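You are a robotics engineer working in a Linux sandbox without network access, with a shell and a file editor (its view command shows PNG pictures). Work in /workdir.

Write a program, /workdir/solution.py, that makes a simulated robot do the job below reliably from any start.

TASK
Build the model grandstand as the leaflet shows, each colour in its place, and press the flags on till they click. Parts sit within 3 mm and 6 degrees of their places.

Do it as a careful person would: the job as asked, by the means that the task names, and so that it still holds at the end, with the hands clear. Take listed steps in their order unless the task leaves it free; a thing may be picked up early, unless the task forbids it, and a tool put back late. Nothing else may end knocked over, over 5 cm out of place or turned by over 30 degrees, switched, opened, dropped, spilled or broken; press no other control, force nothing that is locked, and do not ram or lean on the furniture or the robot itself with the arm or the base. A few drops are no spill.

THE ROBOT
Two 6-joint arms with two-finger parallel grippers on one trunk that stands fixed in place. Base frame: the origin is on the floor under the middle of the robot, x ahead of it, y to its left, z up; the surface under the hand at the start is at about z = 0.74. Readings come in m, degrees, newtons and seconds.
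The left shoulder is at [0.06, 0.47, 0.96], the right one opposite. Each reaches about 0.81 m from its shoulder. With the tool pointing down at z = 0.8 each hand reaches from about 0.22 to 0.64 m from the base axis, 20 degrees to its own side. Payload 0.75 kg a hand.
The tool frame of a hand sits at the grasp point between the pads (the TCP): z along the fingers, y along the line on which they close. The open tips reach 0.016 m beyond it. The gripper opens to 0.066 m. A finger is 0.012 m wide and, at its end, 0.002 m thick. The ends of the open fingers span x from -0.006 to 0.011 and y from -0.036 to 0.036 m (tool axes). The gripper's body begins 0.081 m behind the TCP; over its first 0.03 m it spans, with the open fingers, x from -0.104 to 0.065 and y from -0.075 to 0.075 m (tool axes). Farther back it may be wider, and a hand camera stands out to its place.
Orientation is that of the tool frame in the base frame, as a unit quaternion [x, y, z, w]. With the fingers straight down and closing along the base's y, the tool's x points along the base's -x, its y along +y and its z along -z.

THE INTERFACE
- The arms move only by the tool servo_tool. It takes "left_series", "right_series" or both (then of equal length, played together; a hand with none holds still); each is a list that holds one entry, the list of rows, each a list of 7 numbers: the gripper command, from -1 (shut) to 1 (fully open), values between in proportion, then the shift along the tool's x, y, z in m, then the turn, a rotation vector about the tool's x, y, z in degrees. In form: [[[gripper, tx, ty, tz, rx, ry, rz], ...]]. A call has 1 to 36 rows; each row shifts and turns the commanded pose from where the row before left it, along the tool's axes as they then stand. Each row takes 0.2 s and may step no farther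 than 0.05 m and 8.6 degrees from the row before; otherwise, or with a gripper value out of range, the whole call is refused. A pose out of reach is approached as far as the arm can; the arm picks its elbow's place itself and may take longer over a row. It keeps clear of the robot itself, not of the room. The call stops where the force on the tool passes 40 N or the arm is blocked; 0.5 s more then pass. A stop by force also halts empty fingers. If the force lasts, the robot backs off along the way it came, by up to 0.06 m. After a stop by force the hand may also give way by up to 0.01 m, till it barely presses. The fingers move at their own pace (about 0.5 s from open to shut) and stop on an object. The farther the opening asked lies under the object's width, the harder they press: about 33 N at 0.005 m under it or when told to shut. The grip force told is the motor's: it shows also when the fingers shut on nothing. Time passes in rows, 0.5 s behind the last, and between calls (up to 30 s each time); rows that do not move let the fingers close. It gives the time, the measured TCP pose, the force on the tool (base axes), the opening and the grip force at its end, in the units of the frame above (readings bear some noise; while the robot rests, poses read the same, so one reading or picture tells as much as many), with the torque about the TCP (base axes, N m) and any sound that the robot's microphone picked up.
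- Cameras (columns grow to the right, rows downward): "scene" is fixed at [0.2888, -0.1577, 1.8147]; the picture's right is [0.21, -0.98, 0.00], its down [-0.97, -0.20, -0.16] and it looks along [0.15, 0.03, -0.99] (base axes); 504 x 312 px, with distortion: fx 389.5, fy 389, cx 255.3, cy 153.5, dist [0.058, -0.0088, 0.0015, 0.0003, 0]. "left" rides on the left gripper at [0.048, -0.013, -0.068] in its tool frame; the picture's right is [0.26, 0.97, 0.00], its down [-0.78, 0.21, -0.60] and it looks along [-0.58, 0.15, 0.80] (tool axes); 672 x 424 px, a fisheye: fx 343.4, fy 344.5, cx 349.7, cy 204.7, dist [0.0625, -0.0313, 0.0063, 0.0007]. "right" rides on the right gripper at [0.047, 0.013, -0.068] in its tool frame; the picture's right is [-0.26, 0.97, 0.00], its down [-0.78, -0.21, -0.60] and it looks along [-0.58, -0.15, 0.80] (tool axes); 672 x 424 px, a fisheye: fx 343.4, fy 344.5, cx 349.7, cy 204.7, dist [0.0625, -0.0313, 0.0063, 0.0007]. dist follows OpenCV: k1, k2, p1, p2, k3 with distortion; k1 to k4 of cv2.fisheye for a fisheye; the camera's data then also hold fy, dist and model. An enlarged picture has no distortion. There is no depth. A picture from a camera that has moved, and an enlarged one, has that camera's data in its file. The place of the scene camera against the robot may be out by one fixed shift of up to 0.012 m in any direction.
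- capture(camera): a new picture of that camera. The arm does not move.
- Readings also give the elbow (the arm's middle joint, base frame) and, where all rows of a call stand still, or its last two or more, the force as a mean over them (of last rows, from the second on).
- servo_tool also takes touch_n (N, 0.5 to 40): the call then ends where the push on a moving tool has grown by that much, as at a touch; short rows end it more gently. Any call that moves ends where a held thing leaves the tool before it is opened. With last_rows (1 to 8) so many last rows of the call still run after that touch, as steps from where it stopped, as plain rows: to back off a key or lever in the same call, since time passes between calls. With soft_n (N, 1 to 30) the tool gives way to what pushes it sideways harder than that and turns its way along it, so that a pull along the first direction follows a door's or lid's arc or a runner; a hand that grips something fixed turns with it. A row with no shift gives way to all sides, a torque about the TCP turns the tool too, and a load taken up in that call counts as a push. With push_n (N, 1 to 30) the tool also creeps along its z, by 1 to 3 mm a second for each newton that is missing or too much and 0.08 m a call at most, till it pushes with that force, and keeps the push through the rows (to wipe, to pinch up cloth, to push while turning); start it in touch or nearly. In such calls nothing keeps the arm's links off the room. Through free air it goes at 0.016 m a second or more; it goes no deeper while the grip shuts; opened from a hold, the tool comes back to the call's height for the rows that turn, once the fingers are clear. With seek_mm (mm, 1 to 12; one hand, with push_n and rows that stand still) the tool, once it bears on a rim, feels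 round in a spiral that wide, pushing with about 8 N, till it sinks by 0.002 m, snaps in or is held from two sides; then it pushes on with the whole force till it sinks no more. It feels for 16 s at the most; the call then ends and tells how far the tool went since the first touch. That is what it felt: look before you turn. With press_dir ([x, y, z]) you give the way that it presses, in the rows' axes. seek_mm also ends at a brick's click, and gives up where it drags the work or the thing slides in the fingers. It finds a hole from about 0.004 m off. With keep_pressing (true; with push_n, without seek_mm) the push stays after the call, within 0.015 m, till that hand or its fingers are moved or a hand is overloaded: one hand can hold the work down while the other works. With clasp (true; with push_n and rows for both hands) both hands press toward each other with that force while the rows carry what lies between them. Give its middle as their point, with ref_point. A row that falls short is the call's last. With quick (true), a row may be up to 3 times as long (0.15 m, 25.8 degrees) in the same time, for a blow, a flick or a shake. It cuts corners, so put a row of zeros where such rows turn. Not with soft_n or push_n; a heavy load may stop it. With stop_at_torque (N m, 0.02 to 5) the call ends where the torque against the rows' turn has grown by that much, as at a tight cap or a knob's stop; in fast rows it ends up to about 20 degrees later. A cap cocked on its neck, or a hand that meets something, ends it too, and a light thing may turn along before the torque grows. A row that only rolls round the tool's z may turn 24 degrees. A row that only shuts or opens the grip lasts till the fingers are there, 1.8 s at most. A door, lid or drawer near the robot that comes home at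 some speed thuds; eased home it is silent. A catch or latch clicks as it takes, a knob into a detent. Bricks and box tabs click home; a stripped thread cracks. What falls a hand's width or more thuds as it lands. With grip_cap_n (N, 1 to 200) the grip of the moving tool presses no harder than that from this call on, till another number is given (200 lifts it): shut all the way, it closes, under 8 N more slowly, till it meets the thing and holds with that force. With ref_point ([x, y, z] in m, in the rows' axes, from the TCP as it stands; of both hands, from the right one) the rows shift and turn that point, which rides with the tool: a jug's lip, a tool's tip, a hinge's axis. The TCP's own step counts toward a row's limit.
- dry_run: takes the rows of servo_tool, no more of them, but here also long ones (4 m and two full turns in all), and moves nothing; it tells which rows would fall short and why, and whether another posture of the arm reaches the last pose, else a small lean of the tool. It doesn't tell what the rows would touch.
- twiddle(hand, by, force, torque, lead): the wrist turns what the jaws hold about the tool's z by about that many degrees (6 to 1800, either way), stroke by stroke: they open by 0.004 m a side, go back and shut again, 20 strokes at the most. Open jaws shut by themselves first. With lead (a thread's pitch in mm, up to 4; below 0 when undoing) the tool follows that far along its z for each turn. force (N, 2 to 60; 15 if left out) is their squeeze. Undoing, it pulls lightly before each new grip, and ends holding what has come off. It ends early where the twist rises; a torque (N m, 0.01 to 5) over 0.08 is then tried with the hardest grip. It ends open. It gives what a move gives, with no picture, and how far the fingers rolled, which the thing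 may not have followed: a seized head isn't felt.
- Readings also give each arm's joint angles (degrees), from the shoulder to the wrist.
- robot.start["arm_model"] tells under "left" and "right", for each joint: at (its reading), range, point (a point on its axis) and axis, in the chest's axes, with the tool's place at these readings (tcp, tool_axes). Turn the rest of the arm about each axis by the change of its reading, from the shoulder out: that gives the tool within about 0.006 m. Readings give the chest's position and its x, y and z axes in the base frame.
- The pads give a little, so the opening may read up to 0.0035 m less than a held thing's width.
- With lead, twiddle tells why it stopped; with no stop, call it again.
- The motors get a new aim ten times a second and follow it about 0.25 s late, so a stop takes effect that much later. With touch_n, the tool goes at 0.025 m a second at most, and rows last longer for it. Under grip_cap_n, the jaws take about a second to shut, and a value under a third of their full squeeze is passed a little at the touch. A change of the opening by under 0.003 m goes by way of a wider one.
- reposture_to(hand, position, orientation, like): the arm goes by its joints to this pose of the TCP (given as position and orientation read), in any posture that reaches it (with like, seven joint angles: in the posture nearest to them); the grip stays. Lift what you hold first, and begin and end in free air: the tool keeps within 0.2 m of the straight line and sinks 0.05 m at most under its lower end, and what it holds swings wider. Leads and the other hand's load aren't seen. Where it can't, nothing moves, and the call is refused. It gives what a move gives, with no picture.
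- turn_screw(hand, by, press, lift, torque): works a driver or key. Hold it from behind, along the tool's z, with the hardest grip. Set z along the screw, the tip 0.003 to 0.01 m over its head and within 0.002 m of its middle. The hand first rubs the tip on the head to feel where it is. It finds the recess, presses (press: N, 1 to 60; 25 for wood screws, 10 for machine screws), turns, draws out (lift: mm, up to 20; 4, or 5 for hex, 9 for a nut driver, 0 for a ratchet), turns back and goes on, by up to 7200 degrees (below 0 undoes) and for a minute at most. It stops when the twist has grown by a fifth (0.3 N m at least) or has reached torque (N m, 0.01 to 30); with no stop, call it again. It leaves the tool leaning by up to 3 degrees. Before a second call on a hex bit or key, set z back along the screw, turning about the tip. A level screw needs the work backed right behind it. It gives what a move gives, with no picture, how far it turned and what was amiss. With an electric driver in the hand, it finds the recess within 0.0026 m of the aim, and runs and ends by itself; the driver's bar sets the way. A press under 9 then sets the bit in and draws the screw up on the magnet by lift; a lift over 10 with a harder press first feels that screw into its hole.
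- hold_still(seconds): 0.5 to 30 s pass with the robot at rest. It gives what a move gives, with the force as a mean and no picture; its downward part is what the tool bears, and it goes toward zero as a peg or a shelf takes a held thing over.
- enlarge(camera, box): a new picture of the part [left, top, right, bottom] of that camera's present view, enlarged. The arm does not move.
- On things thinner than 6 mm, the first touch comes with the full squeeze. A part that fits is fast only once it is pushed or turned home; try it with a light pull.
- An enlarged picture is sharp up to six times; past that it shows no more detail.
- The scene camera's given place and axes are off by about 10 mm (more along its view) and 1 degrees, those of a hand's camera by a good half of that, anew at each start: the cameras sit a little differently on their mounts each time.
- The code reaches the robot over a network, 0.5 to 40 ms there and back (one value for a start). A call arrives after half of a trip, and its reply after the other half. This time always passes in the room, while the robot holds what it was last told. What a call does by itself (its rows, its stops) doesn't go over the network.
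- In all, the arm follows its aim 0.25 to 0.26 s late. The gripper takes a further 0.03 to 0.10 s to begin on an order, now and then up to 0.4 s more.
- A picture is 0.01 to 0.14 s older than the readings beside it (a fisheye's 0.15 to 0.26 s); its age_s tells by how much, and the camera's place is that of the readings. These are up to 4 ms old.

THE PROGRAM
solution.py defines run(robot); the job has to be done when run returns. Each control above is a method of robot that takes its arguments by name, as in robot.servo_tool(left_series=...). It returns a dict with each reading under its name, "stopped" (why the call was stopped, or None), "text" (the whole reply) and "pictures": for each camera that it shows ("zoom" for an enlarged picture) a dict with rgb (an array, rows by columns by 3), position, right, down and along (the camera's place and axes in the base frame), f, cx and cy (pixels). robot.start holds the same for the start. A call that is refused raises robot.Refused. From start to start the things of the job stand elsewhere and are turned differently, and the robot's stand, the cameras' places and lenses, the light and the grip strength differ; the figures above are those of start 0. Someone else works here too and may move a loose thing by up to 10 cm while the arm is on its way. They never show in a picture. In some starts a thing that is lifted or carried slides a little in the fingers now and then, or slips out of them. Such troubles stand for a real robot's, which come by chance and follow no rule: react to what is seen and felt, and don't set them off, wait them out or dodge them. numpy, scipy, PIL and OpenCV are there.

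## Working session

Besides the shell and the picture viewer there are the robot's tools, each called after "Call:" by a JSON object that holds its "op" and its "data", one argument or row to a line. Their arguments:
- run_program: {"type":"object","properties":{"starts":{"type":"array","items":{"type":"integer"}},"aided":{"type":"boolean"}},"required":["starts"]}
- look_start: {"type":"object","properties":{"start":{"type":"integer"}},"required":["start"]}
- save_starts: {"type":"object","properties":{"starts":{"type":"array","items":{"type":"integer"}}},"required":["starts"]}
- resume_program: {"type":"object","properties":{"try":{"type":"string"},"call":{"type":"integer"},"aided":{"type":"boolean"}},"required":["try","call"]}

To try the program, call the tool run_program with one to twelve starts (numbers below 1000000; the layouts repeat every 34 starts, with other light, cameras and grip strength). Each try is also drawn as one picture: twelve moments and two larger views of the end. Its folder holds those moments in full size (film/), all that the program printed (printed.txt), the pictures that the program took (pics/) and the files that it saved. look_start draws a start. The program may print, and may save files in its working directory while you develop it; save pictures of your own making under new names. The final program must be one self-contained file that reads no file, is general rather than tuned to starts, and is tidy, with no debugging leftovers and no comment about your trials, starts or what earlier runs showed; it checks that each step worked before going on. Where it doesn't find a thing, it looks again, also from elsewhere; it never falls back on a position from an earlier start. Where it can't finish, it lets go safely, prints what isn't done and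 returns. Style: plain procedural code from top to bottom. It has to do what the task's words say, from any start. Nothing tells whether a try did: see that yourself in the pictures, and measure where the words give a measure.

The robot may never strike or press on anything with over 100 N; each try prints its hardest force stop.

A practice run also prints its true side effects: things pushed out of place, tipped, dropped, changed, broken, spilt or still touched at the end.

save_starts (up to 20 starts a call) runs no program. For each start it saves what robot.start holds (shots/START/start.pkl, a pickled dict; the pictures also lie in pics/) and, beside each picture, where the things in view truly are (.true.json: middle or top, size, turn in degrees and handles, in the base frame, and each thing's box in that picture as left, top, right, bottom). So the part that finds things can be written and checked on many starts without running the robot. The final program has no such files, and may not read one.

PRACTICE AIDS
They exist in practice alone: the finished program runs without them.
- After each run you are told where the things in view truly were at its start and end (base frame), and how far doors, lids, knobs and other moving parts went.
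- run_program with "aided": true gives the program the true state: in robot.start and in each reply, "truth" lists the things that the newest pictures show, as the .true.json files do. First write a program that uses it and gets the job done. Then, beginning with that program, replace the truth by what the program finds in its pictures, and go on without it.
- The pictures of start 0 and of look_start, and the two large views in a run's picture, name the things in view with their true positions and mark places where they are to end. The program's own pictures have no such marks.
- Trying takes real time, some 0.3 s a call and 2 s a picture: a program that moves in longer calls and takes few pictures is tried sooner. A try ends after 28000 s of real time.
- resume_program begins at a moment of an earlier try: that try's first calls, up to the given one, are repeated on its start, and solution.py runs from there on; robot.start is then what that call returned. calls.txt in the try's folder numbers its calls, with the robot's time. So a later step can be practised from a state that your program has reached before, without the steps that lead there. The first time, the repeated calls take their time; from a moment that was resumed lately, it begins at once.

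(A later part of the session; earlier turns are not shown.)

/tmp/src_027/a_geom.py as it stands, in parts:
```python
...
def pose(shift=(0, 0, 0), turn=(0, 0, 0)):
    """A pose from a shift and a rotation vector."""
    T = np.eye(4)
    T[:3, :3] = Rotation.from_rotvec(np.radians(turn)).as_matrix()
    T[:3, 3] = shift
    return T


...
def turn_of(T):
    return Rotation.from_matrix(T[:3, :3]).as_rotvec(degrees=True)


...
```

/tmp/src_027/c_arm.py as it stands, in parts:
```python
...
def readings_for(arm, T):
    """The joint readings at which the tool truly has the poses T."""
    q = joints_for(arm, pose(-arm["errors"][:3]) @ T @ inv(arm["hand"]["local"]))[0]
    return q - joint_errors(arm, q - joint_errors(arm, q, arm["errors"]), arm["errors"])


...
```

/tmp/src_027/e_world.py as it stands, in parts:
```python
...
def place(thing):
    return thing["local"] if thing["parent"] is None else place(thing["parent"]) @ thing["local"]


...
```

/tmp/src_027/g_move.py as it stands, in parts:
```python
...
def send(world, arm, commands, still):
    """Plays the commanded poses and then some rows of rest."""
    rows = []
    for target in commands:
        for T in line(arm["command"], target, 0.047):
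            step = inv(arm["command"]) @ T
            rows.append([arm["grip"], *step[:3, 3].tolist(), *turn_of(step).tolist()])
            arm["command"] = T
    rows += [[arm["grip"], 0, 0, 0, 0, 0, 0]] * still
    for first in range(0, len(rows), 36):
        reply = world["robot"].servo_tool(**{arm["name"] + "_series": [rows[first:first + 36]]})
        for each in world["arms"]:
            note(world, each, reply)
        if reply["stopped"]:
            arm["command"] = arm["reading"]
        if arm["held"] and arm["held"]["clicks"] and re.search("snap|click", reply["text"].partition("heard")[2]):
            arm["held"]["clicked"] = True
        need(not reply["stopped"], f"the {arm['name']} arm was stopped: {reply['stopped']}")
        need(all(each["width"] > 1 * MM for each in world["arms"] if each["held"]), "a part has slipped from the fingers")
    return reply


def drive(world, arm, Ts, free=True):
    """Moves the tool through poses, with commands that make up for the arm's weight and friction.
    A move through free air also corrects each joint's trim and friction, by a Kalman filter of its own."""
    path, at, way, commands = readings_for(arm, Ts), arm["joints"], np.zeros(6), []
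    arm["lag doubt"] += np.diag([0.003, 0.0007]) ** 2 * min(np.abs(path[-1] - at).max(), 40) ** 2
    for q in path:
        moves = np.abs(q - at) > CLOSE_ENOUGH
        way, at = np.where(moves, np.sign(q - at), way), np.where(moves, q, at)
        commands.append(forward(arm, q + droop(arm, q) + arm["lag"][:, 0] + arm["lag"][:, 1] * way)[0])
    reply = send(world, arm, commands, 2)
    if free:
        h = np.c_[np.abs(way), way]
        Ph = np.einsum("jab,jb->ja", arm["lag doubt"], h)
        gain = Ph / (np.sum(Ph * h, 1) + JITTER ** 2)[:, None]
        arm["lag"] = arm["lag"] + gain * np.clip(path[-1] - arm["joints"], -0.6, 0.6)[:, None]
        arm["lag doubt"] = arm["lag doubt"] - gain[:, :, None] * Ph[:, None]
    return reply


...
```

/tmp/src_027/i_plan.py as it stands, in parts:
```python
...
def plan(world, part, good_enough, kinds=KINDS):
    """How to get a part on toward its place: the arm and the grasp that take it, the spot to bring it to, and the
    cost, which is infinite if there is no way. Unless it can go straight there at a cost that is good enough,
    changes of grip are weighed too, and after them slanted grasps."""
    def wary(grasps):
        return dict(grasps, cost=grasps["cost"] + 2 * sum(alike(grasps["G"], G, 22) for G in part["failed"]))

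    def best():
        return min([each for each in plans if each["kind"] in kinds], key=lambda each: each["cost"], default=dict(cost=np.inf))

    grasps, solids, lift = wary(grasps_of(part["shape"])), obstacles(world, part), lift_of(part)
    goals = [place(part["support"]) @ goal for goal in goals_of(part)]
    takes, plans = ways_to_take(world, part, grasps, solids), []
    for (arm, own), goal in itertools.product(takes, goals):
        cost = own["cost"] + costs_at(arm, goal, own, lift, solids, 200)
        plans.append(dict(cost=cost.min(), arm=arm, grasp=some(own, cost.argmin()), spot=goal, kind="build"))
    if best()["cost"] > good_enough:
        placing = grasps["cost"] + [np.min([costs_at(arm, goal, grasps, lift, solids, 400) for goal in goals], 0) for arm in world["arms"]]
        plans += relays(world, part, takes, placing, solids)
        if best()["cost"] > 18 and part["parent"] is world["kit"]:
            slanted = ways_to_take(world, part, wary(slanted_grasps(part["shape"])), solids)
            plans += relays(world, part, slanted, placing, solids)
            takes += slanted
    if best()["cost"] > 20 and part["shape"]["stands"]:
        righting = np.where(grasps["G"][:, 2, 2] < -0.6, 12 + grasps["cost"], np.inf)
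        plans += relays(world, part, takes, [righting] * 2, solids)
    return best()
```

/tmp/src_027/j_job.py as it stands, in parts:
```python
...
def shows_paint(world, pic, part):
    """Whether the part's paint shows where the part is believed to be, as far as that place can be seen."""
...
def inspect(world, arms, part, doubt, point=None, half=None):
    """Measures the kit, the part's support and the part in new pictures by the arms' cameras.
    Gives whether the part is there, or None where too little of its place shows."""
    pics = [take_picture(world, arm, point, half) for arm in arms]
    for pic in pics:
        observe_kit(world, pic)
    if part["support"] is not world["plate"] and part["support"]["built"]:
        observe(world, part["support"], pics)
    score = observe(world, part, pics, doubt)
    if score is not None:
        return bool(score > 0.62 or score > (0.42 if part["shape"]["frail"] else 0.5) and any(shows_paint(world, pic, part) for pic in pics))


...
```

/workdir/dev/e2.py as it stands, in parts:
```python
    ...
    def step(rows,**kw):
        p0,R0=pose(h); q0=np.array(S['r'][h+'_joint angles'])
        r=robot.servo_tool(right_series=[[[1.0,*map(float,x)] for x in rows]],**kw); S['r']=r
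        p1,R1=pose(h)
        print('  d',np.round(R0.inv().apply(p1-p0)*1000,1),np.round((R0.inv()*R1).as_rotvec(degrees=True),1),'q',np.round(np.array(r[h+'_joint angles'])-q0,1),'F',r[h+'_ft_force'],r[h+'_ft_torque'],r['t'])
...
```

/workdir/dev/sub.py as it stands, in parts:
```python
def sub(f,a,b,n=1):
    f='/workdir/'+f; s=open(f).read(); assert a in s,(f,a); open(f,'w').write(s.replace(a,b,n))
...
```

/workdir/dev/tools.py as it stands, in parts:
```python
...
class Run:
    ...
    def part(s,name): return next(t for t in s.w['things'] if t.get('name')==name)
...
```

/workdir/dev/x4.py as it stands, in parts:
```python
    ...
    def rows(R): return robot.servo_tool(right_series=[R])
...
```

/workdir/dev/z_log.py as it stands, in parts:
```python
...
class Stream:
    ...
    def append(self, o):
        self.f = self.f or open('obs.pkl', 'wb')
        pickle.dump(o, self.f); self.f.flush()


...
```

```bash
cd /workdir && cat src/d_parts.py && cat dev/z_log.py && cat dev/env.py
```

```text
# ---------------------------------------------------------------- the gripper (mm, tool axes)

PAD = np.array([3.2, 0, 12]) * MM
GAP = 4 * MM
OPEN = 66 * MM


@functools.cache
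def gripper():
    """The shut gripper in pieces: each with its solid, the side to which it opens and the step of its skin."""
    pieces = []
    for side in (-1, 1):
        sections = [(z, xs, side * np.array(ys)) for z, xs, ys in (
            (16, (-1.7, 8.2), (0, 1.8)), (-2, (-8.2, 11.9), (1.7, 9.7)),
            (-38, (-21, 19), (5.2, 25.5)), (-75, (-27, 19.5), (8, 28.5)))]
        pieces += [(loft(*sections[k:k + 2]), side, step) for k, step in enumerate((4, 9, 14))]
        pieces.append((solid([(20 + 8.8 * np.cos(a), side * y, -50 + 8.8 * np.sin(a))
                              for a in np.arange(6) * np.pi / 3 for y in (6, 26)]), side, 14))
    body = (box((-34, 27), (-77, 77), (-100, -73)), box((27, 62), (-28, 28), (-115, -70)),
            box((-105, -34), (-30, 30), (-145, -81)), box((-38, 38), (-42, 42), (-240, -100)))
    return pieces + [(piece, 0, step) for piece, step in zip(body, (22, 22, 24, 34))]


@functools.cache
def gripper_skin():
    """For each piece of the shut gripper: points on it, the side to which it opens and the room that it needs."""
    return [(skin_of(piece, step * MM), side, (0.4 * step - 1.2) * MM) for piece, side, step in gripper()]


def finger_tips(width):
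    """The outline of the finger tips, by which a camera finds its place on the hand."""
    half = width / 2 / MM
    model = make_model([loft((16, (-1.7, 8.2), side * (half + np.array([0, 1.8]))),
                             (-20, (-14.5, 15.4), side * (half + np.array([3.5, 17.6])))) for side in (-1, 1)])
    keep = model["at"][:, 2] > -16 * MM
    model = {key: value if key == "solids" else value[keep] for key, value in model.items()}
    return dict(model, crease=np.zeros(keep.sum(), bool), black=True)


# ---------------------------------------------------------------- the kit (mm; x to the back, y to the left)

TABLE_TOP = 0.74
MAT, TABLE = -17.7, -23.7
SLOTS = (-80, 0, 80)
CORNERS = ((53, 113), (-53, 113), (53, -113), (-53, -113))
FRAME_STANDS = ((75, -180), (75, -232), (75, -284))
POST_STANDS = ((45, -345), (100, -345), (45, -397), (100, -397))
WALL_STAND = (-20, -290)
BOARD_STANDS = ((-82, -355), (-82, -220))
SINK = 12


def kit_shape():
    """The mat with the stands of the parts; the origin is where the middle of the base plate's top is at first."""
    stands = [(at, 45.3, 9.4, 7.4) for at in FRAME_STANDS] + [(at, 11.3, 11.3, 13.5) for at in POST_STANDS]
    stands += [(WALL_STAND, 8.3, 103.5, 19.5)] + [(at, 8.4, 52.4, 7.4) for at in BOARD_STANDS]
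    solids = [box((-193, 133), (-428, 428), (TABLE, MAT - 0.15))]
    solids += [column(*at, [(z, half_x, half_y) for z in (MAT, MAT + height)]) for at, half_x, half_y, height in stands]
    pegs = [column(-145, y, [(MAT, 4, 4), (MAT + 9, 4, 4)]) for y in (-324, -384)]
    return dict(make_model(solids), bulk=solids + pegs, paints=["mat"] + ["wood"] * len(solids[1:] + pegs))


def plate_shape():
    solids = [box((-66, 66), (-126, 126), (MAT, 0))]
    marks = [edge for y in SLOTS for edge in rim(0, y, 0, 39.2, 3.2)] + rim(53, 0, 0, 2.2, 97.2)
    marks += [edge for y in (-51, 51) for edge in rim(-53, y, 0, 2.2, 46.2)]
    marks += [edge for x, y in CORNERS for edge in rim(x, y, 0, 5.2, 5.2)]
    return dict(make_model(solids, marks), bulk=solids, paints=["white"])


def room_solids():
    """The table and the wall at its right end, around the kit's origin."""
    return [box((-225, 480), (-600, 600), (TABLE - 40, TABLE)), box((-900, 900), (-800, -603), (-100, 900))]


def leaflet_shape():
    """The sheet, with x up its face, and the dark picture in its corner; its bulk takes in its stand."""
    return dict(make_model([box((0, 297), (-210, 210), (-3, 0))], 3 * rim(45, -125.5, 0, 34, 66.5)),
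                bulk=[box((-10, 305), (-218, 218), (-130, 8))], paints=["any"])


def rests_of(solids, middle):
    """The poses in which a body can lie on the plane z = 0, with its middle over the origin."""
    weight = np.average([s["middle"] for s in solids], 0, [ConvexHull(s["corners"]).volume for s in solids])
    hull, rests = ConvexHull(np.concatenate([s["corners"] for s in solids])), []
    heights = -hull.equations @ np.r_[weight, 1]
    for k in np.argsort(heights):
        down = hull.equations[k, :3]
        stable = (hull.equations @ np.r_[weight + heights[k] * down, 1]).max() < 0.02 * MM
        if stable and heights[k] < 3 * heights.min() + 3 * MM and all(down @ T[2, :3] > -0.9 for T in rests):
            R = Rotation.align_vectors([-UP], [down])[0].as_matrix()
            rests.append(poses(R, np.r_[-(R @ middle)[:2], -hull.equations[k, 3]]))
    return rests


def part_shape(solids, marks, bulk, pinches, hold, sink, turns=(0,), stands=False):
    """A part: its edges; its bulk, as solids with their paints; its pinches, as (xs, ys, zs, axis that the
    fingers close along, turn about z, cost); the best place to hold it with the distances that matter; how deep
    it sinks into its place; the turns about z that leave it the same; and whether it stands by itself."""
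    shape = dict(make_model(solids, marks), bulk=[s for s, _ in bulk], paints=[paint for _, paint in bulk],
                 pinches=pinches, hold=np.array(hold) * MM, sink=sink * MM, turns=turns, stands=stands)
    corners = np.concatenate([s["corners"] for s in shape["bulk"]])
    middle = (corners.min(0) + corners.max(0)) / 2
    radius = np.linalg.norm(corners - middle, axis=1).max()
    skin = np.concatenate([skin_of(s, 3 * MM + radius / 12) for s in shape["bulk"]])
    return dict(shape, corners=corners, middle=middle, radius=radius, frail=radius < 0.04, skin=skin, rests=rests_of(shape["bulk"], middle),
                feet=corners[corners[:, 2] < 0.1 * MM], scatter=scattered(shape["bulk"], 160),
                levers=np.linalg.norm(np.cross((corners - middle)[:, None], np.eye(3)), axis=-1).max(0))


def panel_shape(half_length, height):
    faces = (-2, 2), (-half_length, half_length)
    panel = column(0, 0, [(0, 1, half_length - 1), (1.7, 2, half_length), (height, 2, half_length)])
    pinches = [(*faces, (SINK + 2, height), 0, 0, 0)] + [((-6, 6), faces[1], (0, height), 2, 0, 3)] * (height < 55)
    return part_shape([panel], [], [(box(*faces, (0, height)), "own")], pinches, ((0, 0, height - 12), (50, 40, 25)), SINK)


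def frame_shape():
    steps = ((-39, 28), (-13, 45), (13, 62))
    solids = [column(0, 0, [(0, 37.8, 1.8), (1.7, 39, 3), (28, 39, 3)]),
              box((-13, 39), (-3, 3), (28, 45)), box((13, 39), (-3, 3), (45, 62))]
    solids += [column(x + 13, 0, [(z, 4, 3), (z + 4.6, 4, 3), (z + 7, 2.4, 1.4)]) for x, z in steps]
    bulk = [(box((x, x + 26), (-3, 3), (0, z)), "own") for x, z in steps]
    bulk += [(box((x + 9, x + 17), (-3, 3), (z, z + 7)), "own") for x, z in steps]
    pinches = [((x, 39), (-3, 3), (SINK + 2, z), 1, 0, 0) for x, z in steps]
    pinches += [((x + 7, x + 19), (-6.5, 6.5), (0, z + 7), 2, 0, 4) for x, z in steps[:2]]
    pinches += [((-13, 39), (-6.5, 6.5), (28, 45), 0, 0, 4), ((13, 39), (-6.5, 6.5), (45, 62), 0, 0, 4)]
    return part_shape(solids, [], bulk, pinches, ((0, 0, 28), (25, 25, 25)), SINK)


def row_shape(peg):
    plank = (-12, 12), (-100, 100), (0, 9)
    solids = [box(*plank), column(0, peg, [(9, 2.5, 2.5), (14.2, 2.5, 2.5), (16, 1.3, 1.3)])]
    solids += [pebble((8.9, 11.9), (y - 9, y + 9), (7.7, 19), 1) for y in range(-90, 100, 20)]
    marks = [edge for y in SLOTS for edge in rim(0, y, 9, 4.45, 3.45) + rim(0, y, 0, 4.45, 3.45, -UP)]
    bulk = [(box(*plank), "own"), (box((9, 12), (-99, 99), (9, 19)), "own"),
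            (box((-2.5, 2.5), (peg - 2.5, peg + 2.5), (9, 16)), "own")]
    return part_shape(solids, marks, bulk, [((-12, 12), (-72, 72), (1, 12), 0, 0, 0)], ((0, 0, 5.5), (50, 35, 3)), 7, stands=True)


def figure_shape():
    hips, torso = ((-6, 6), (-6.9, 6.9), (0, 8.3)), ((-4.5, 5.5), (-7.5, 7.5), (7.6, 21.1))
    head = [(24.5 + 4.2 * np.sin(a), 4.2 * np.cos(a)) for a in np.radians((-60, -20, 15, 50, 80))]
    solids = [pebble(*hips, 1.3), pebble(*torso, 2.4), lathe(0, 0, head, 12), box((-6.4, -2), (-2.9, 2.9), (25.4, 26.1))]
    for side in (-1, 1):
        solids.append(pebble((-12, -4), (0.6 * side, 6.5 * side), (0.2, 5.6), 1.8))
        solids.append(rounded([(0, 6.4 * side, 18), (-7, 5 * side, 7.6)], 1.9))
    bulk = [(box(*hips), "navy"), (box((-12, -6), (-6.5, 6.5), (0, 5.6)), "navy"), (box(*torso), "own"),
            (lathe(0, 0, [(21.1, 3), (24.3, 4), (27.8, 2.5)], 6), "own")]
    pinches = [(*torso, 1, 0, 0), (*torso, 0, 0, 0.5), (*hips, 1, 0, 0.5)]
    pinches += [((-4, 4), (-8.2, 8.2), torso[2], 1, turn, 3 + abs(turn) / 20) for turn in (-45, -30, -15, 15, 30, 45)]
    return part_shape(solids, [], bulk, pinches, ((0.5, 0, 13.5), (8, 8, 8)), 7, stands=True)


def post_shape():
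    solids = [column(0, 0, [(0, 3.8, 3.8), (1.8, 5, 5), (112, 5, 5)]),
              column(0, 0, [(112, 3, 3), (116.5, 3, 3), (121, 1.15, 1.15)])]
    shaft = (-5, 5), (-5, 5), (30, 112)
    bulk = [(box((-5, 5), (-5, 5), (0, 112)), "own"), (box((-3, 3), (-3, 3), (112, 121)), "own")]
    pinches = [(*shaft, 0, 0, 0), (*shaft, 1, 0, 0)]
    return part_shape(solids, [], bulk, pinches, ((0, 0, 85), (5, 5, 60)), SINK, (0, 90, 180, 270))


def roof_shape():
    plate, sign = box((-63, 63), (-124, 124), (0, 4)), ((-8, 8), (-48, 48), (4, 26))
    pins = [lathe(0, y, [(4, 2.5), (11.3, 2.5), (13.1, 1.3)], 12) for y in (-81, 81)]
    marks = [edge for x, y in CORNERS for edge in rim(x, y, 4, 3.5, 3.5) + rim(x, y, 0, 3.5, 3.5, -UP)]
    bulk = [(plate, "own"), (box(*sign), "white")] + [(column(0, y, [(4, 2.5, 2.5), (13, 2.5, 2.5)]), "own") for y in (-81, 81)]
    return part_shape([plate, box(*sign)] + pins, marks, bulk, [(*sign, 0, 0, 0)], ((0, 0, 12), (20, 20, 15)), 9, (0, 180), True)


def flag_shape():
    cloth = box((-0.6, 0.6), (-25.6, -1.6), (37, 53))
    solids = [lathe(0, 0, [(0, 6.5), (12.9, 6.5)], 16), lathe(0, 0, [(12.9, 1.65), (54, 1.65)], 8), cloth]
    bulk = [(column(0, 0, [(0, 6.4, 6.4), (13, 6.4, 6.4)]), "own"), (box((-1.5, 1.5), (-1.5, 1.5), (13, 54)), "own"), (cloth, "own")]
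    pinches = [((-6.5, 6.5), (-6.5, 6.5), (0, 13), 0, turn, 0) for turn in (0, 90)]
    return part_shape(solids, [], bulk, pinches, ((0, 0, 7), (4, 4, 6)), 9, stands=True)


# ======== development logging
import pickle, time, traceback, os
_print = print
np.set_printoptions(precision=2, suppress=True, linewidth=200)
class Stream:
    f = None

    def append(self, o):
        self.f = self.f or open('obs.pkl', 'wb')
        pickle.dump(o, self.f); self.f.flush()


DEV = dict(calls=0, obs=Stream(), moves=[], out=None, t=0.0, world=None, t0=time.process_time())


def log(*a):
    _print('%4d %6.1f' % (DEV['calls'], DEV['t']), *a, file=DEV['out'], flush=True)


def tw(T):
    return twist_of(T) * np.r_[[1000] * 3, [57.3] * 3]


class Cap(Exception):
    pass


class Spy:
    def __init__(self, robot):
        self.robot, self.start = robot, robot.start
        self.Refused = robot.Refused

    def __getattr__(self, name):
        def call(**k):
            if DEV['calls'] > DEV.get('cap', 1350):
                raise Cap()
            r = getattr(self.robot, name)(**k)
            DEV['calls'] += 1
            DEV['t'] = r.get('t', DEV['t']) or DEV['t']
            for p in (r.get('pictures') or {}).values():
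                p['index'] = DEV['calls']
            if name == 'servo_tool':
                n = [x for x in k if x.endswith('series')][0][:-7]
                DEV['moves'].append((DEV['calls'], n, len(k[n + '_series'][0]), r[n + '_position'], r[n + '_ft_force'], r[n + '_width'], r['text']))
                words = [l for l in r['text'].split('\n') if not l.startswith(('left_', 'right_', 't:', 'chest')) and 'allow a turn' not in l]
                if r['stopped'] or any(w in r['text'] for w in ('heard', 'short')):
                    log('REPLY', n, r['stopped'], ' | '.join(words)[:300])
            return r
        return call


def state(world, full=False):
    keys = ('local', 'known', 'built', 'errors', 'lag', 'lag doubt', 'grip', 'width', 'joints', 'reading', 'command', 'white', 'gain', 'clicked', 'steps', 'goal', 'lay')
    idx = lambda t: None if t is None else [t is o for o in world['things']].index(True)
    out = [dict({k: (t[k].copy() if k == 'lag doubt' else t[k]) for k in keys if k in t and (full or k != 'gain')}, parent=idx(t['parent']), **({'held': idx(t['held'])} if 'held' in t else {})) for t in world['things']]
    return out, world['cov'].astype(np.float64 if full else np.float32) if full else None


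def restore(world, st):
    for t, s in zip(world['things'], st[0]):
        t.update(s)
        for k in ('parent', 'held'):
            if k in s:
                t[k] = None if s[k] is None else world['things'][s[k]]
    if st[1] is not None:
        world['cov'] = st[1].astype(float)


def wrap(name, after=None, before=None):
    f = globals()[name]

    def g(*a, **k):
        if before: before(*a, **k)
        r = f(*a, **k)
        if after: after(r, *a, **k)
        return r
    globals()[name] = g


def _match(r, world, thing, pic, around=None):
    d = tw(inv(place(thing)) @ r['pose'])
    log('  fit', pic.get('index'), 'LR'[pic['camera'] is world['arms'][1]['camera']], thing['name'], 'score %.2f n %d strain %.1f' % (r['score'], r['count'], r['strain']), 'd', d, 'sd', np.sqrt(np.diag(r['cov'])) * np.r_[[1000] * 3, [57.3] * 3])
    DEV['obs'].append(dict(index=pic.get('index'), arm=int(pic['camera'] is world['arms'][1]['camera']), thing=thing['name'], pose=r['pose'], prior=r['prior'], score=r['score'], state=state(world)))


def _pic(r, world, arm, *a, **k):
    DEV['obs'].append(dict(index=r.get('index'), arm=int(arm is world['arms'][1]), thing=None, state=state(world, DEV.get('full'))))


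def _pin(r, world, pic, part, spot, reach):
    log('pin', pic['index'], part['name'], r, np.round(spot * 1000), tw(part['local']) if r else '')
    DEV['obs'].append(dict(index=pic['index'], pin=part['name'], spot=spot, ok=r, thing=None, state=state(world)))


wrap('match', _match)
wrap('take_picture', _pic)
wrap('pin_down', _pin)
wrap('make_world', lambda r, robot: DEV.update(world=r))
wrap('observe_fingers', lambda r, world, arm, pic: log('fingers', arm['name'], r, arm['camera']['local'][:3, 3] * 1000))
_run = globals().get('run')


def finish():
    pickle.dump(DEV.get('drives'), open('drives.pkl', 'wb'))
    pickle.dump((None, DEV['moves'], state(DEV['world'], True), {k: v for k, v in DEV['start'].items()}), open('data.pkl', 'wb'))
    log('cpu %.0f' % (time.process_time() - DEV['t0']), 'mem', __import__('resource').getrusage(0).ru_maxrss // 1024)


def run(robot):
    DEV['out'] = open('log.txt', 'w'); DEV['full'] = True
    DEV['start'] = {k: ({c: {a: b for a, b in p.items()} for c, p in v.items()} if k == 'pictures' else v) for k, v in robot.start.items()}
    try:
        globals().get('experiment', _run)(Spy(robot))
    except Exception:
        _print(traceback.format_exc()[-200:])
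        log(traceback.format_exc())
    finish()


def _step(r, world, part, good, kinds=None):
    if 'grasp' not in r:
        return log('PLAN', part['name'], 'NONE')
    g = r['grasp']
    z = (place(part) @ g['G'])[:3, 2]
    log('PLAN', part['name'], r['arm']['name'], '%.1f' % r['cost'], 'pad', moved(g['G'], PAD) * 1000, 'w %.1f' % (g['width'] * 1000), 'tilt %d az %d' % (np.degrees(np.arccos(-z[2])), np.degrees(np.arctan2(z[1], z[0]))), r['kind'], '' if r['kind'] == 'build' else np.round(tw(r['spot'])), 'SLANT' if g['width'] != g['narrow'] else '')


def _off(r, part, goal):
    log('   off', part['name'], tw(inv(goal) @ inv(place(part['support'])) @ place(part)))


def _drive(r, world, arm, Ts, free=True):
    DEV.setdefault('drives', []).append(dict(call=DEV['calls'], arm=arm['name'], q0=DEV['q0'], path=readings_for(arm, Ts), cmd=joints_for(arm, arm['command'])[0], q=arm['joints'], lag=DEV['lag0'], free=free, held=arm['held'] and arm['held']['name'], F=r[arm['name'] + '_ft_force'], M=r[arm['name'] + '_ft_torque']))
    log('   drive', arm['name'][0], len(Ts), 'free' if free else 'CONTACT', 'miss', (place(arm['hand'])[:3, 3] - Ts[-1][:3, 3]) * 1000, '%.2f' % norm(turn_of(inv(Ts[-1]) @ place(arm['hand']))), 'F', np.array(r[arm['name'] + '_ft_force']), 'w %.1f' % (arm['width'] * 1000))


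def snap(world, part):
    DEV['obs'].append(dict(index=DEV['calls'], step=part['name'], thing=None, pin=None, state=state(world, True), grasps=[a.get('grasp') for a in world['arms']]))
    log('STEP', part['name'])


wrap('plan', _step)
wrap('off_goal', _off)
wrap('drive', _drive, lambda world, arm, *a, **k: DEV.update(q0=arm['joints'], lag0=arm['lag']))
wrap('next_step', None, snap)
wrap('set_fingers', lambda r, world, arm, width: log('   fingers', arm['name'][0], '%.1f -> %.1f' % (width * 1000, arm['width'] * 1000)))
wrap('shows_paint', lambda r, world, pic, part: r or log('   NO PAINT', part['name']))
wrap('need', None, lambda c, t: c or log('TROUBLE', t))
wrap('hunt', lambda r, world, part, c: log('HUNT', part['name'], r, tw(part['local']) if r else ''), lambda world, part, c: log('hunting', part['name'], c * 1000))
wrap('review', None, lambda world: log('REVIEW'))
wrap('put_aside', None, lambda world, arm: log('ASIDE'))
wrap('confirm', lambda r, world, arms, part, goal: r or log('NOT CONFIRMED', part['name']))


def print(*a, **k):
    if a and isinstance(a[0], Exception) and not isinstance(a[0], RuntimeError):
        log('BUG', traceback.format_exc())
    key = str(a[0])[:90]
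    if key not in DEV.setdefault('said', []):
        DEV['said'].append(key)
        _print(key)
import os,sys,pickle,json,time,glob,types
os.environ['OMP_NUM_THREADS']='1'; os.environ['OPENBLAS_NUM_THREADS']='1'
for _f in sorted(glob.glob('/workdir/src/*.py')): exec(compile(open(_f).read(),_f,'exec'))
exec(open('/workdir/dev/tools.py').read())
np.set_printoptions(precision=2,suppress=True,linewidth=170)
```

```bash
cd /workdir && cat > /tmp/e1.py <<'EOF'
exec(open('/workdir/dev/sub.py').read())
sub('src/g_move.py','''    """Plays the commanded poses and then some rows of rest."""''','''    """Plays the commanded poses, in steps rounded as the robot rounds them, and then some rows of rest."""''')
sub('src/g_move.py','''            rows.append([arm["grip"], *step[:3, 3].tolist(), *turn_of(step).tolist()])
            arm["command"] = T
''','''            shift, turn = step[:3, 3].round(4), turn_of(step).round(2)
            rows.append([arm["grip"], *shift.tolist(), *turn.tolist()])
            arm["command"] = arm["command"] @ pose(shift, turn)
''')
sub('src/g_move.py','''    path, at, way, commands = readings_for(arm, Ts), arm["joints"], np.zeros(6), []
''','''    path, start, way, commands = readings_for(arm, Ts), arm["joints"], np.zeros(6), []
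    at = start
''')
sub('src/g_move.py','''        h = np.c_[np.abs(way), way]
''','''        went = np.where(way, way, np.sign(arm["joints"] - start) * (np.abs(arm["joints"] - start) > 0.2))
        h = np.c_[np.abs(went), went]
''')
sub('src/g_move.py','''        arm["lag"] = arm["lag"] + gain * np.clip(path[-1] - arm["joints"], -0.6, 0.6)[:, None]
''','''        short = path[-1] - arm["joints"] - arm["lag"][:, 1] * (went - way)
        arm["lag"] = arm["lag"] + gain * np.clip(short, -0.6, 0.6)[:, None]
''')
sub('src/j_job.py','''        return bool(score > 0.62 or score > (0.42 if part["shape"]["frail"] else 0.5) and any(shows_paint(world, pic, part) for pic in pics))''','''        least = 0.5 if part["shape"]["stands"] and not part["shape"]["frail"] else 0.42
        return bool(score > 0.62 or score > least and any(shows_paint(world, pic, part) for pic in pics))''')
sub('src/i_plan.py','''        if best()["cost"] > 18 and part["parent"] is world["kit"]:''','''        socketed = not part["shape"]["stands"] and place(part)[2, 2] > 0.9
        if best()["cost"] > 18 and part["parent"] is world["kit"] and not socketed:''')
EOF
python /tmp/e1.py; cat dev/sub.py; cat dev/t_trim.py; cat dev/t_drift.py; cat src/h_hunt.py
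```

```text
def sub(f,a,b,n=1):
    f='/workdir/'+f; s=open(f).read(); assert a in s,(f,a); open(f,'w').write(s.replace(a,b,n))
def between(f,a,b,new):
    """replaces from a up to (not including) b"""
    f='/workdir/'+f; s=open(f).read(); i=s.index(a); j=s.index(b,i+1) if b else len(s); open(f,'w').write(s[:i]+new+s[j:])
exec(open('/workdir/dev/env.py').read())
run=int(sys.argv[1]); ims=[]
cols=[(255,0,0),(0,160,0),(0,0,255),(200,150,0),(200,0,200),(0,170,170)]
for f in sorted(glob.glob('/workdir/runs/%03d_start*/drives.pkl'%run)):
    D=pickle.load(open(f,'rb'))
    for n in ('left','right'):
        d=[x for x in D if x['arm']==n]; im=np.full((200,400,3),255,np.uint8)
        for y in (50,100,150): cv2.line(im,(0,y),(400,y),(210,210,210))
        for j in range(6): cv2.polylines(im,[np.array([(x['call']*0.36,100-50*x['lag'][j,0]) for x in d]).astype(np.int32)],False,cols[j])
        cv2.putText(im,f.split('/')[-2]+' '+n,(60,14),0,0.45,(0,0,0)); ims.append(im)
tile(ims,4)
exec(open('/workdir/dev/env.py').read())
run=int(sys.argv[1]); ims=[]
cols=[(255,0,0),(0,160,0),(0,0,255),(200,150,0),(200,0,200),(0,170,170)]
for s in map(int,sys.argv[2:]):
    D=pickle.load(open('/workdir/runs/%03d_start%d/drives.pkl'%(run,s),'rb')); st=pickle.load(open('/workdir/runs/%03d_start%d/data.pkl'%(run,s),'rb'))[3]
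    for n in ('left','right'):
        arm=arm_build(st,n); C=pose((0.45,0,0.85))
        d=[x for x in D if x['arm']==n and x['free']]; fr=np.median([x['lag'][:,1] for x in d],0); E=[]
        for x in d:
            at,way=x['q0'],np.zeros(6)
            for q in x['path']:
                m=np.abs(q-at)>CLOSE_ENOUGH; way,at=np.where(m,np.sign(q-at),way),np.where(m,q,at)
            T=forward(arm,x['q']+droop(arm,x['q'])+fr*way)[0]
            E.append(tw(inv(C)@T@inv(forward(arm,x['cmd'])[0])@C))
        E=np.array(E); t=np.array([x['call'] for x in d])
        for part,sc in ((0,10),(3,60)):
            im=np.full((250,420,3),255,np.uint8)
            for y in (25,75,125,175,225): cv2.line(im,(0,y),(420,y),(210,210,210))
            for j in range(3):
                for a,b in zip(t,E[:,part+j]): cv2.circle(im,(int(a*0.38),int(125-sc*b)),1,cols[j],-1)
            cv2.putText(im,'%d %s %s'%(s,n,'mm (5/line)' if not part else 'deg (.83/line)'),(60,14),0,0.45,(0,0,0)); ims.append(im)
tile(ims,4)


# ---------------------------------------------------------------- finding a part that has fallen

def evidence(view, solids, part):
    """What a picture has to say about a missing part, at a quarter of its size: the distance to the known solids,
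    and how much each pixel looks like the part's own and other paint where these wouldn't show anyway."""
    pic, camera, _ = view
    rgb = cv2.resize(smooth(pic), None, fx=0.25, fy=0.25, interpolation=cv2.INTER_AREA)
    uv = np.moveaxis(np.indices(rgb.shape[:2])[::-1], 0, -1) * 4 + 1.5
    far, which = first_hits(solids, camera[:3, 3], to_rays(pic, uv).reshape(-1, 3) @ camera[:3, :3].T, 1 * MM)
    expected = np.array([str(s["paint"]) for s in solids] + ["any"])[which].reshape(rgb.shape[:2])
    maps = paint_maps(tints(rgb), pic["camera"], paints_of(part))
    for k, paint in enumerate(paints_of(part)):
        maps[..., k] = np.where(np.isin(expected, (paint, "any", "None")), maps[..., k].clip(None, 0), maps[..., k])
    return dict(view=view, far=far.reshape(rgb.shape[:2]), maps=maps)


def rating(part, evidences, Ts, blur, edges, worst=-1.0):
    """How well each of many poses of the part explains the paints in the pictures and, with some weight, their edges.
    A wrong paint counts no less than `worst`."""
    shape, total = part["shape"], np.zeros(len(Ts))
    points, normals, owners = shape["scatter"]
    other = np.array([paint != "own" for paint in shape["paints"]], int)[owners]
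    ids = thinned(np.arange(len(shape["at"])), 200)[0]
    for each in evidences:
        pic, camera, _ = each["view"]
        M, scale = (inv(camera) @ Ts).astype(np.float32), pic["f"] / norm(moved(inv(camera), Ts[0, :3, 3]))
        eyes = -np.einsum("nji,nj->ni", M[:, :3, :3], M[:, :3, 3])

        def projected(at):
            P = swept(M, at.astype(np.float32))
            uv = to_pixels(pic, P)
            u, v = np.moveaxis(np.clip(uv / 4, 0, np.array(each["far"].shape[::-1]) - 1).astype(int), -1, 0)
            return uv, u, v, in_picture(pic, uv, 2) & (np.sqrt(np.einsum("nij,nij->ni", P, P)) < each["far"][v, u] + 5 * MM)

        def facing(at, normal):
            return (eyes @ normal.T - np.sum(at * normal, 1)) / np.linalg.norm(eyes, axis=1, keepdims=True)

        _, u, v, shows = projected(points)
        maps = cv2.GaussianBlur(each["maps"].clip(worst), (0, 0), blur * scale / 4)
        total += 4 * np.mean(maps[v, u, other] * shows * facing(points, normals).clip(0), 1)
        if edges:
            at, level = shape["at"][ids], int(np.clip(np.log2(blur * scale / 1.5), 0, 3))
            uv, _, _, shows = projected(at)
            f1, f2 = facing(at, shape["n1"][ids]), facing(at, shape["n2"][ids])
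            shows &= ((f1 > 0) != (f2 > 0)) | (shape["crease"][ids] & (np.minimum(f1, f2) > 0.12))
            along = to_pixels(pic, swept(M, (at + 2 * MM * shape["way"][ids]).astype(np.float32))) - uv
            way = np.round(np.arctan2(along[..., 0], -along[..., 1]) / np.pi * WAYS).astype(int) % WAYS
            maps = edge_maps(pic, level)
            u, v = np.moveaxis(np.clip(uv / 2 ** level + 0.5, 0, np.array(maps.shape[:0:-1]) - 1).astype(int), -1, 0)
            total += edges * 2 * ((maps[way, v, u] / 255 - 0.3) * shows) @ shape["length"][ids] / shape["length"][ids].sum()
    return total / len(evidences)


def tumbled(part, solids, centre, reach, count):
    """Random poses in which the part may have come to lie on the solids, with its middle within reach of a centre.
    Some keep about the turn that it had last."""
    shape, step = part["shape"], 3 * MM
    size = int((reach + shape["radius"]) / step) + 2
    eye = centre + 100 * UP
    grid = centre + np.dstack([np.moveaxis(np.indices((2 * size + 1,) * 2) - size, 0, -1) * step, np.zeros((2 * size + 1,) * 2)])
    heights = eye[2] - first_hits(solids, eye, unit(grid.reshape(-1, 3) - eye), -1.5 * MM)[0].reshape(grid.shape[:2]) + 1.5 * MM
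    rests = np.array([rest[:3, :3] for rest in shape["rests"]] + [np.eye(3)])
    lean = RANDOM.normal(size=(count, 3)) * RANDOM.choice([0.02, 0.2, 0.6], (count, 1))
    R = about(2, RANDOM.uniform(0, 360, count)) @ rests[RANDOM.integers(len(rests), size=count)]
    R[::4] = place(part)[:3, :3]
    shifts = RANDOM.uniform(-reach, reach, (count, 3)) * RANDOM.choice([0.4, 1], (count, 1))
    Ts = poses(Rotation.from_rotvec(lean).as_matrix() @ R, shifts * (1, 1, 0)) @ pose(-shape["middle"])
    skin = swept(Ts.astype(np.float32), shape["skin"][thinned(np.arange(len(shape["skin"])), 80)[0]].astype(np.float32))
    i, j = np.moveaxis(np.round(skin[..., :2] / step).astype(int) + size, -1, 0)
    Ts[:, :3, 3] += np.c_[np.tile(centre[:2], (count, 1)), (heights[i, j].clip(TABLE_TOP) - skin[..., 2]).max(1)]
    return Ts


def likeliest(part, evidences, solids, centre, reach):
    """Distinct poses near a centre that explain the pictures well, best first: the best of many random ones,
    each improved by random steps."""
    shape = part["shape"]
    middle, coarse = pose(shape["middle"]), 1.5 * MM + shape["radius"] / 25
    for span, batches in ((reach, 16), (0.25 * shape["radius"] + 3 * MM, 6)):
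        Ts = tumbled(part, solids, centre, span, 2000 * batches)
        merit = np.concatenate([rating(part, evidences, batch, coarse + span / 60, 0, -0.05) for batch in np.split(Ts, batches)])
        Ts, kept = Ts[np.argsort(-merit)[:1500]], []
        Ts = Ts[np.argsort(-rating(part, evidences, Ts, coarse, 1, -0.25))]
        while len(Ts) and len(kept) < 24:
            kept.append(Ts[0])
            Ts = Ts[np.linalg.norm(swept(Ts, shape["corners"]) - moved(Ts[0], shape["corners"]), axis=2).max(1) > 0.45 * shape["radius"]]
        Ts = np.array(kept)
        for size in np.geomspace(2 * coarse, 0.6 * MM, 12):
            steps = RANDOM.normal(size=(len(Ts) * 70, 6)) * size * RANDOM.uniform(0.1, 1.2, (len(Ts) * 70, 1))
            steps[::70] = 0
            steps = poses(Rotation.from_rotvec(steps[:, 3:] / shape["levers"]).as_matrix(), steps[:, :3])
            Ts = (Ts @ middle)[:, None] @ steps.reshape(-1, 70, 4, 4) @ inv(middle)
            merit = rating(part, evidences, Ts.reshape(-1, 4, 4), 0.7 * size, 1, -0.25).reshape(-1, 70)
            Ts, merit = Ts[np.arange(len(Ts)), merit.argmax(1)], merit.max(1)
        Ts = Ts[np.argsort(-merit)]
        centre = moved(Ts[0], shape["middle"])
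    return Ts


def fit_in_all(part, evidences, T):
    """Fits the part to several pictures in turn. Gives its pose and how well its edges and paints fit;
    wood and white have an allowance, as they often lie on their like."""
    shape, views, results = part["shape"], [each["view"] for each in evidences], []
    cov = spread_about(pose(shape["middle"]), 2, np.degrees(2.5 * MM / shape["levers"]))
    for view in views * 2:
        results.append(fit(view, shape, T, cov + spread(0.4, 0.2), spread(1e-3, 1e-3) if len(results) >= len(views) else None))
        T, cov = results[-1]["pose"], results[-1]["cov"]
    shown = [result["score"] for result in results[len(views):] if result["count"] >= 40]
    return dict(pose=T, explains=sum(explained(view, shape, T) for view in views), score=np.median(shown) if len(shown) > 1 else 0.0,
                painted=rating(part, evidences, T[None], 1 * MM, 0)[0] + 0.25 * (part["paint"] in ("wood", "white")))


def flips(shape):
    """The turns about a part's middle that leave its box about the same."""
    size, middle, turns = np.ptp(shape["corners"], axis=0), pose(shape["middle"]), Rotation.create_group("O").as_matrix()
    return middle @ poses(turns[np.abs(np.abs(turns) @ size - size).max(1) < 9.5 * MM], 0) @ inv(middle)


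def best_fit(part, evidences, Ts):
    """The fit, from any of the poses or from a flip of the best one, that explains the pictures best."""
    fits = []
    for _ in range(2):
        fits += [fit_in_all(part, evidences, T) for T in Ts]
        most = max([result["explains"] for result in fits] + [50])
        best = max(fits, key=lambda result: result["explains"] / most + result["painted"] + 0.5 * (result["painted"] > 0))
        Ts = best["pose"] @ flips(part["shape"])
    return best


def hunt(world, part, centre):
    """Looks from several sides for a part that lies, in any way, not far from a point. Gives whether it was found."""
    kit, radius, seen, sights = world["kit"], part["shape"]["radius"], [], []
    centre, reach = np.r_[centre[:2], place(kit)[2, 3]], 0.11
    suspects = [part["local"], part["lay"], inv(place(kit)) @ place(part["support"]) @ part["goal"]]
    for slopes in ((70, 85, 55), (50, 65, 38), (60, 45, 80), (45, 60, 35)):
        arms = sorted(world["arms"], key=lambda arm: norm(arm["shoulder"] - centre))
        points = centre + np.array(list(itertools.product((-1, 0, 1), (-1, 0, 1), (0.1,)))) * (0.5 * reach + 0.4 * radius)
        arm = next((arm for arm in arms if go_and_see(world, arm, points, 0.13 + 1.1 * reach + 0.6 * radius, slopes, [], sights)), None)
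        if arm is None:
            continue
        look(world, arm)
        pic = take_picture(world, arm, centre, reach + radius)
        observe_kit(world, pic)
        view, solids = view_of(world, pic, part), obstacles(world, part)
        sights.append(unit(centre - view[1][:3, 3]))
        hands = [s for each in world["arms"] for s in gripper_solids(place(each["hand"]), each["width"])[:8 if each is arm else None]]
        seen.append((evidence(view, solids + hands, part), inv(place(kit)) @ view[1]))
        evidences = [dict(each, view=(each["view"][0], place(kit) @ camera, each["view"][2])) for each, camera in seen]
        if len(seen) < 2:
            continue
        best = best_fit(part, evidences, [*place(kit) @ suspects, *likeliest(part, evidences, solids, centre, reach)[:6]])
        suspects.append(inv(place(kit)) @ best["pose"])
        if best["score"] > 0.78 - 0.065 * len(seen) and best["painted"] > 0:
            assume(world, part, kit, suspects[-1], spread_about(pose(part["shape"]["middle"]), 1, 1.5))
            part["known"] = True
            return True
    return False


def lose(world, part):
    """Notes that a part is no longer where it was believed to be."""
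    attach(world, part, world["kit"])
    part.update(known=False, built=False, hints=[moved(part["local"], part["shape"]["middle"])])


def print_is_up(world, part):
    """Whether a board's print, which stands in its upper half, shows where its believed pose puts that half."""
    shape, T = part["shape"], place(part)
    arm = next((arm for arm in world["arms"] if go_and_see(world, arm, moved(T, shape["corners"]), 0.17, (50, 75, 25), [], T[:3, 1:3].T)), None)
    need(arm is not None, f"the print of the {part['name']} is not to be seen")
    pic = take_picture(world, arm, moved(T, shape["middle"]), 0.07)
    observe(world, part, [pic])
    face = shape["middle"] + np.sign(moved(inv(place(part)), place(arm["camera"])[:3, 3])) * (2 * MM, 0, 0)
    tint, shows, _ = from_above(view_of(world, pic, part), place(part) @ pose(face, (0, -90, 0)), (0.011, 0.03), 0.5 * MM)
    ink = (np.abs(tint - np.median(tint, (0, 1))).sum(-1) * shows).mean(1)
    return ink @ np.linspace(-1, 1, len(ink)) > 0


def turn_right_way(world, part, before):
    """A panel's outline is the same in four poses: takes the one that fits its print and is turned least from before."""
    Ts = flips(part["shape"])
    if "board" in part["name"]:
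        Ts = Ts[(Ts[:, 2, 2] > 0) == print_is_up(world, part)]
    T = min(part["local"] @ Ts, key=lambda T: norm(turn_of(inv(before) @ T)))
    assume(world, part, world["kit"], T, spread_about(pose(part["shape"]["middle"]), 1, 1.5))


def find_again(world, part):
    """Hunts for a part wherever there is a hint of it, and looks over the whole table for it."""
    before = part["local"]
    for arm in world["arms"]:
        go_home(world, arm)
    for last in (False, True):
        for _ in range(3):
            if part["hints"] and not part["known"]:
                hint = part["hints"][0]
                part["hints"] = [other for other in part["hints"] if norm(other - hint) > 0.06]
                hunt(world, part, moved(place(world["kit"]), hint))
        if not part["known"] and not last:
            survey(world, [part])
    part["steps"] += 0 if part["known"] else 3
    need(part["known"], f"the {part['name']} is not to be seen")
    if len(part["shape"]["solids"]) == 1:
        turn_right_way(world, part, before)
```

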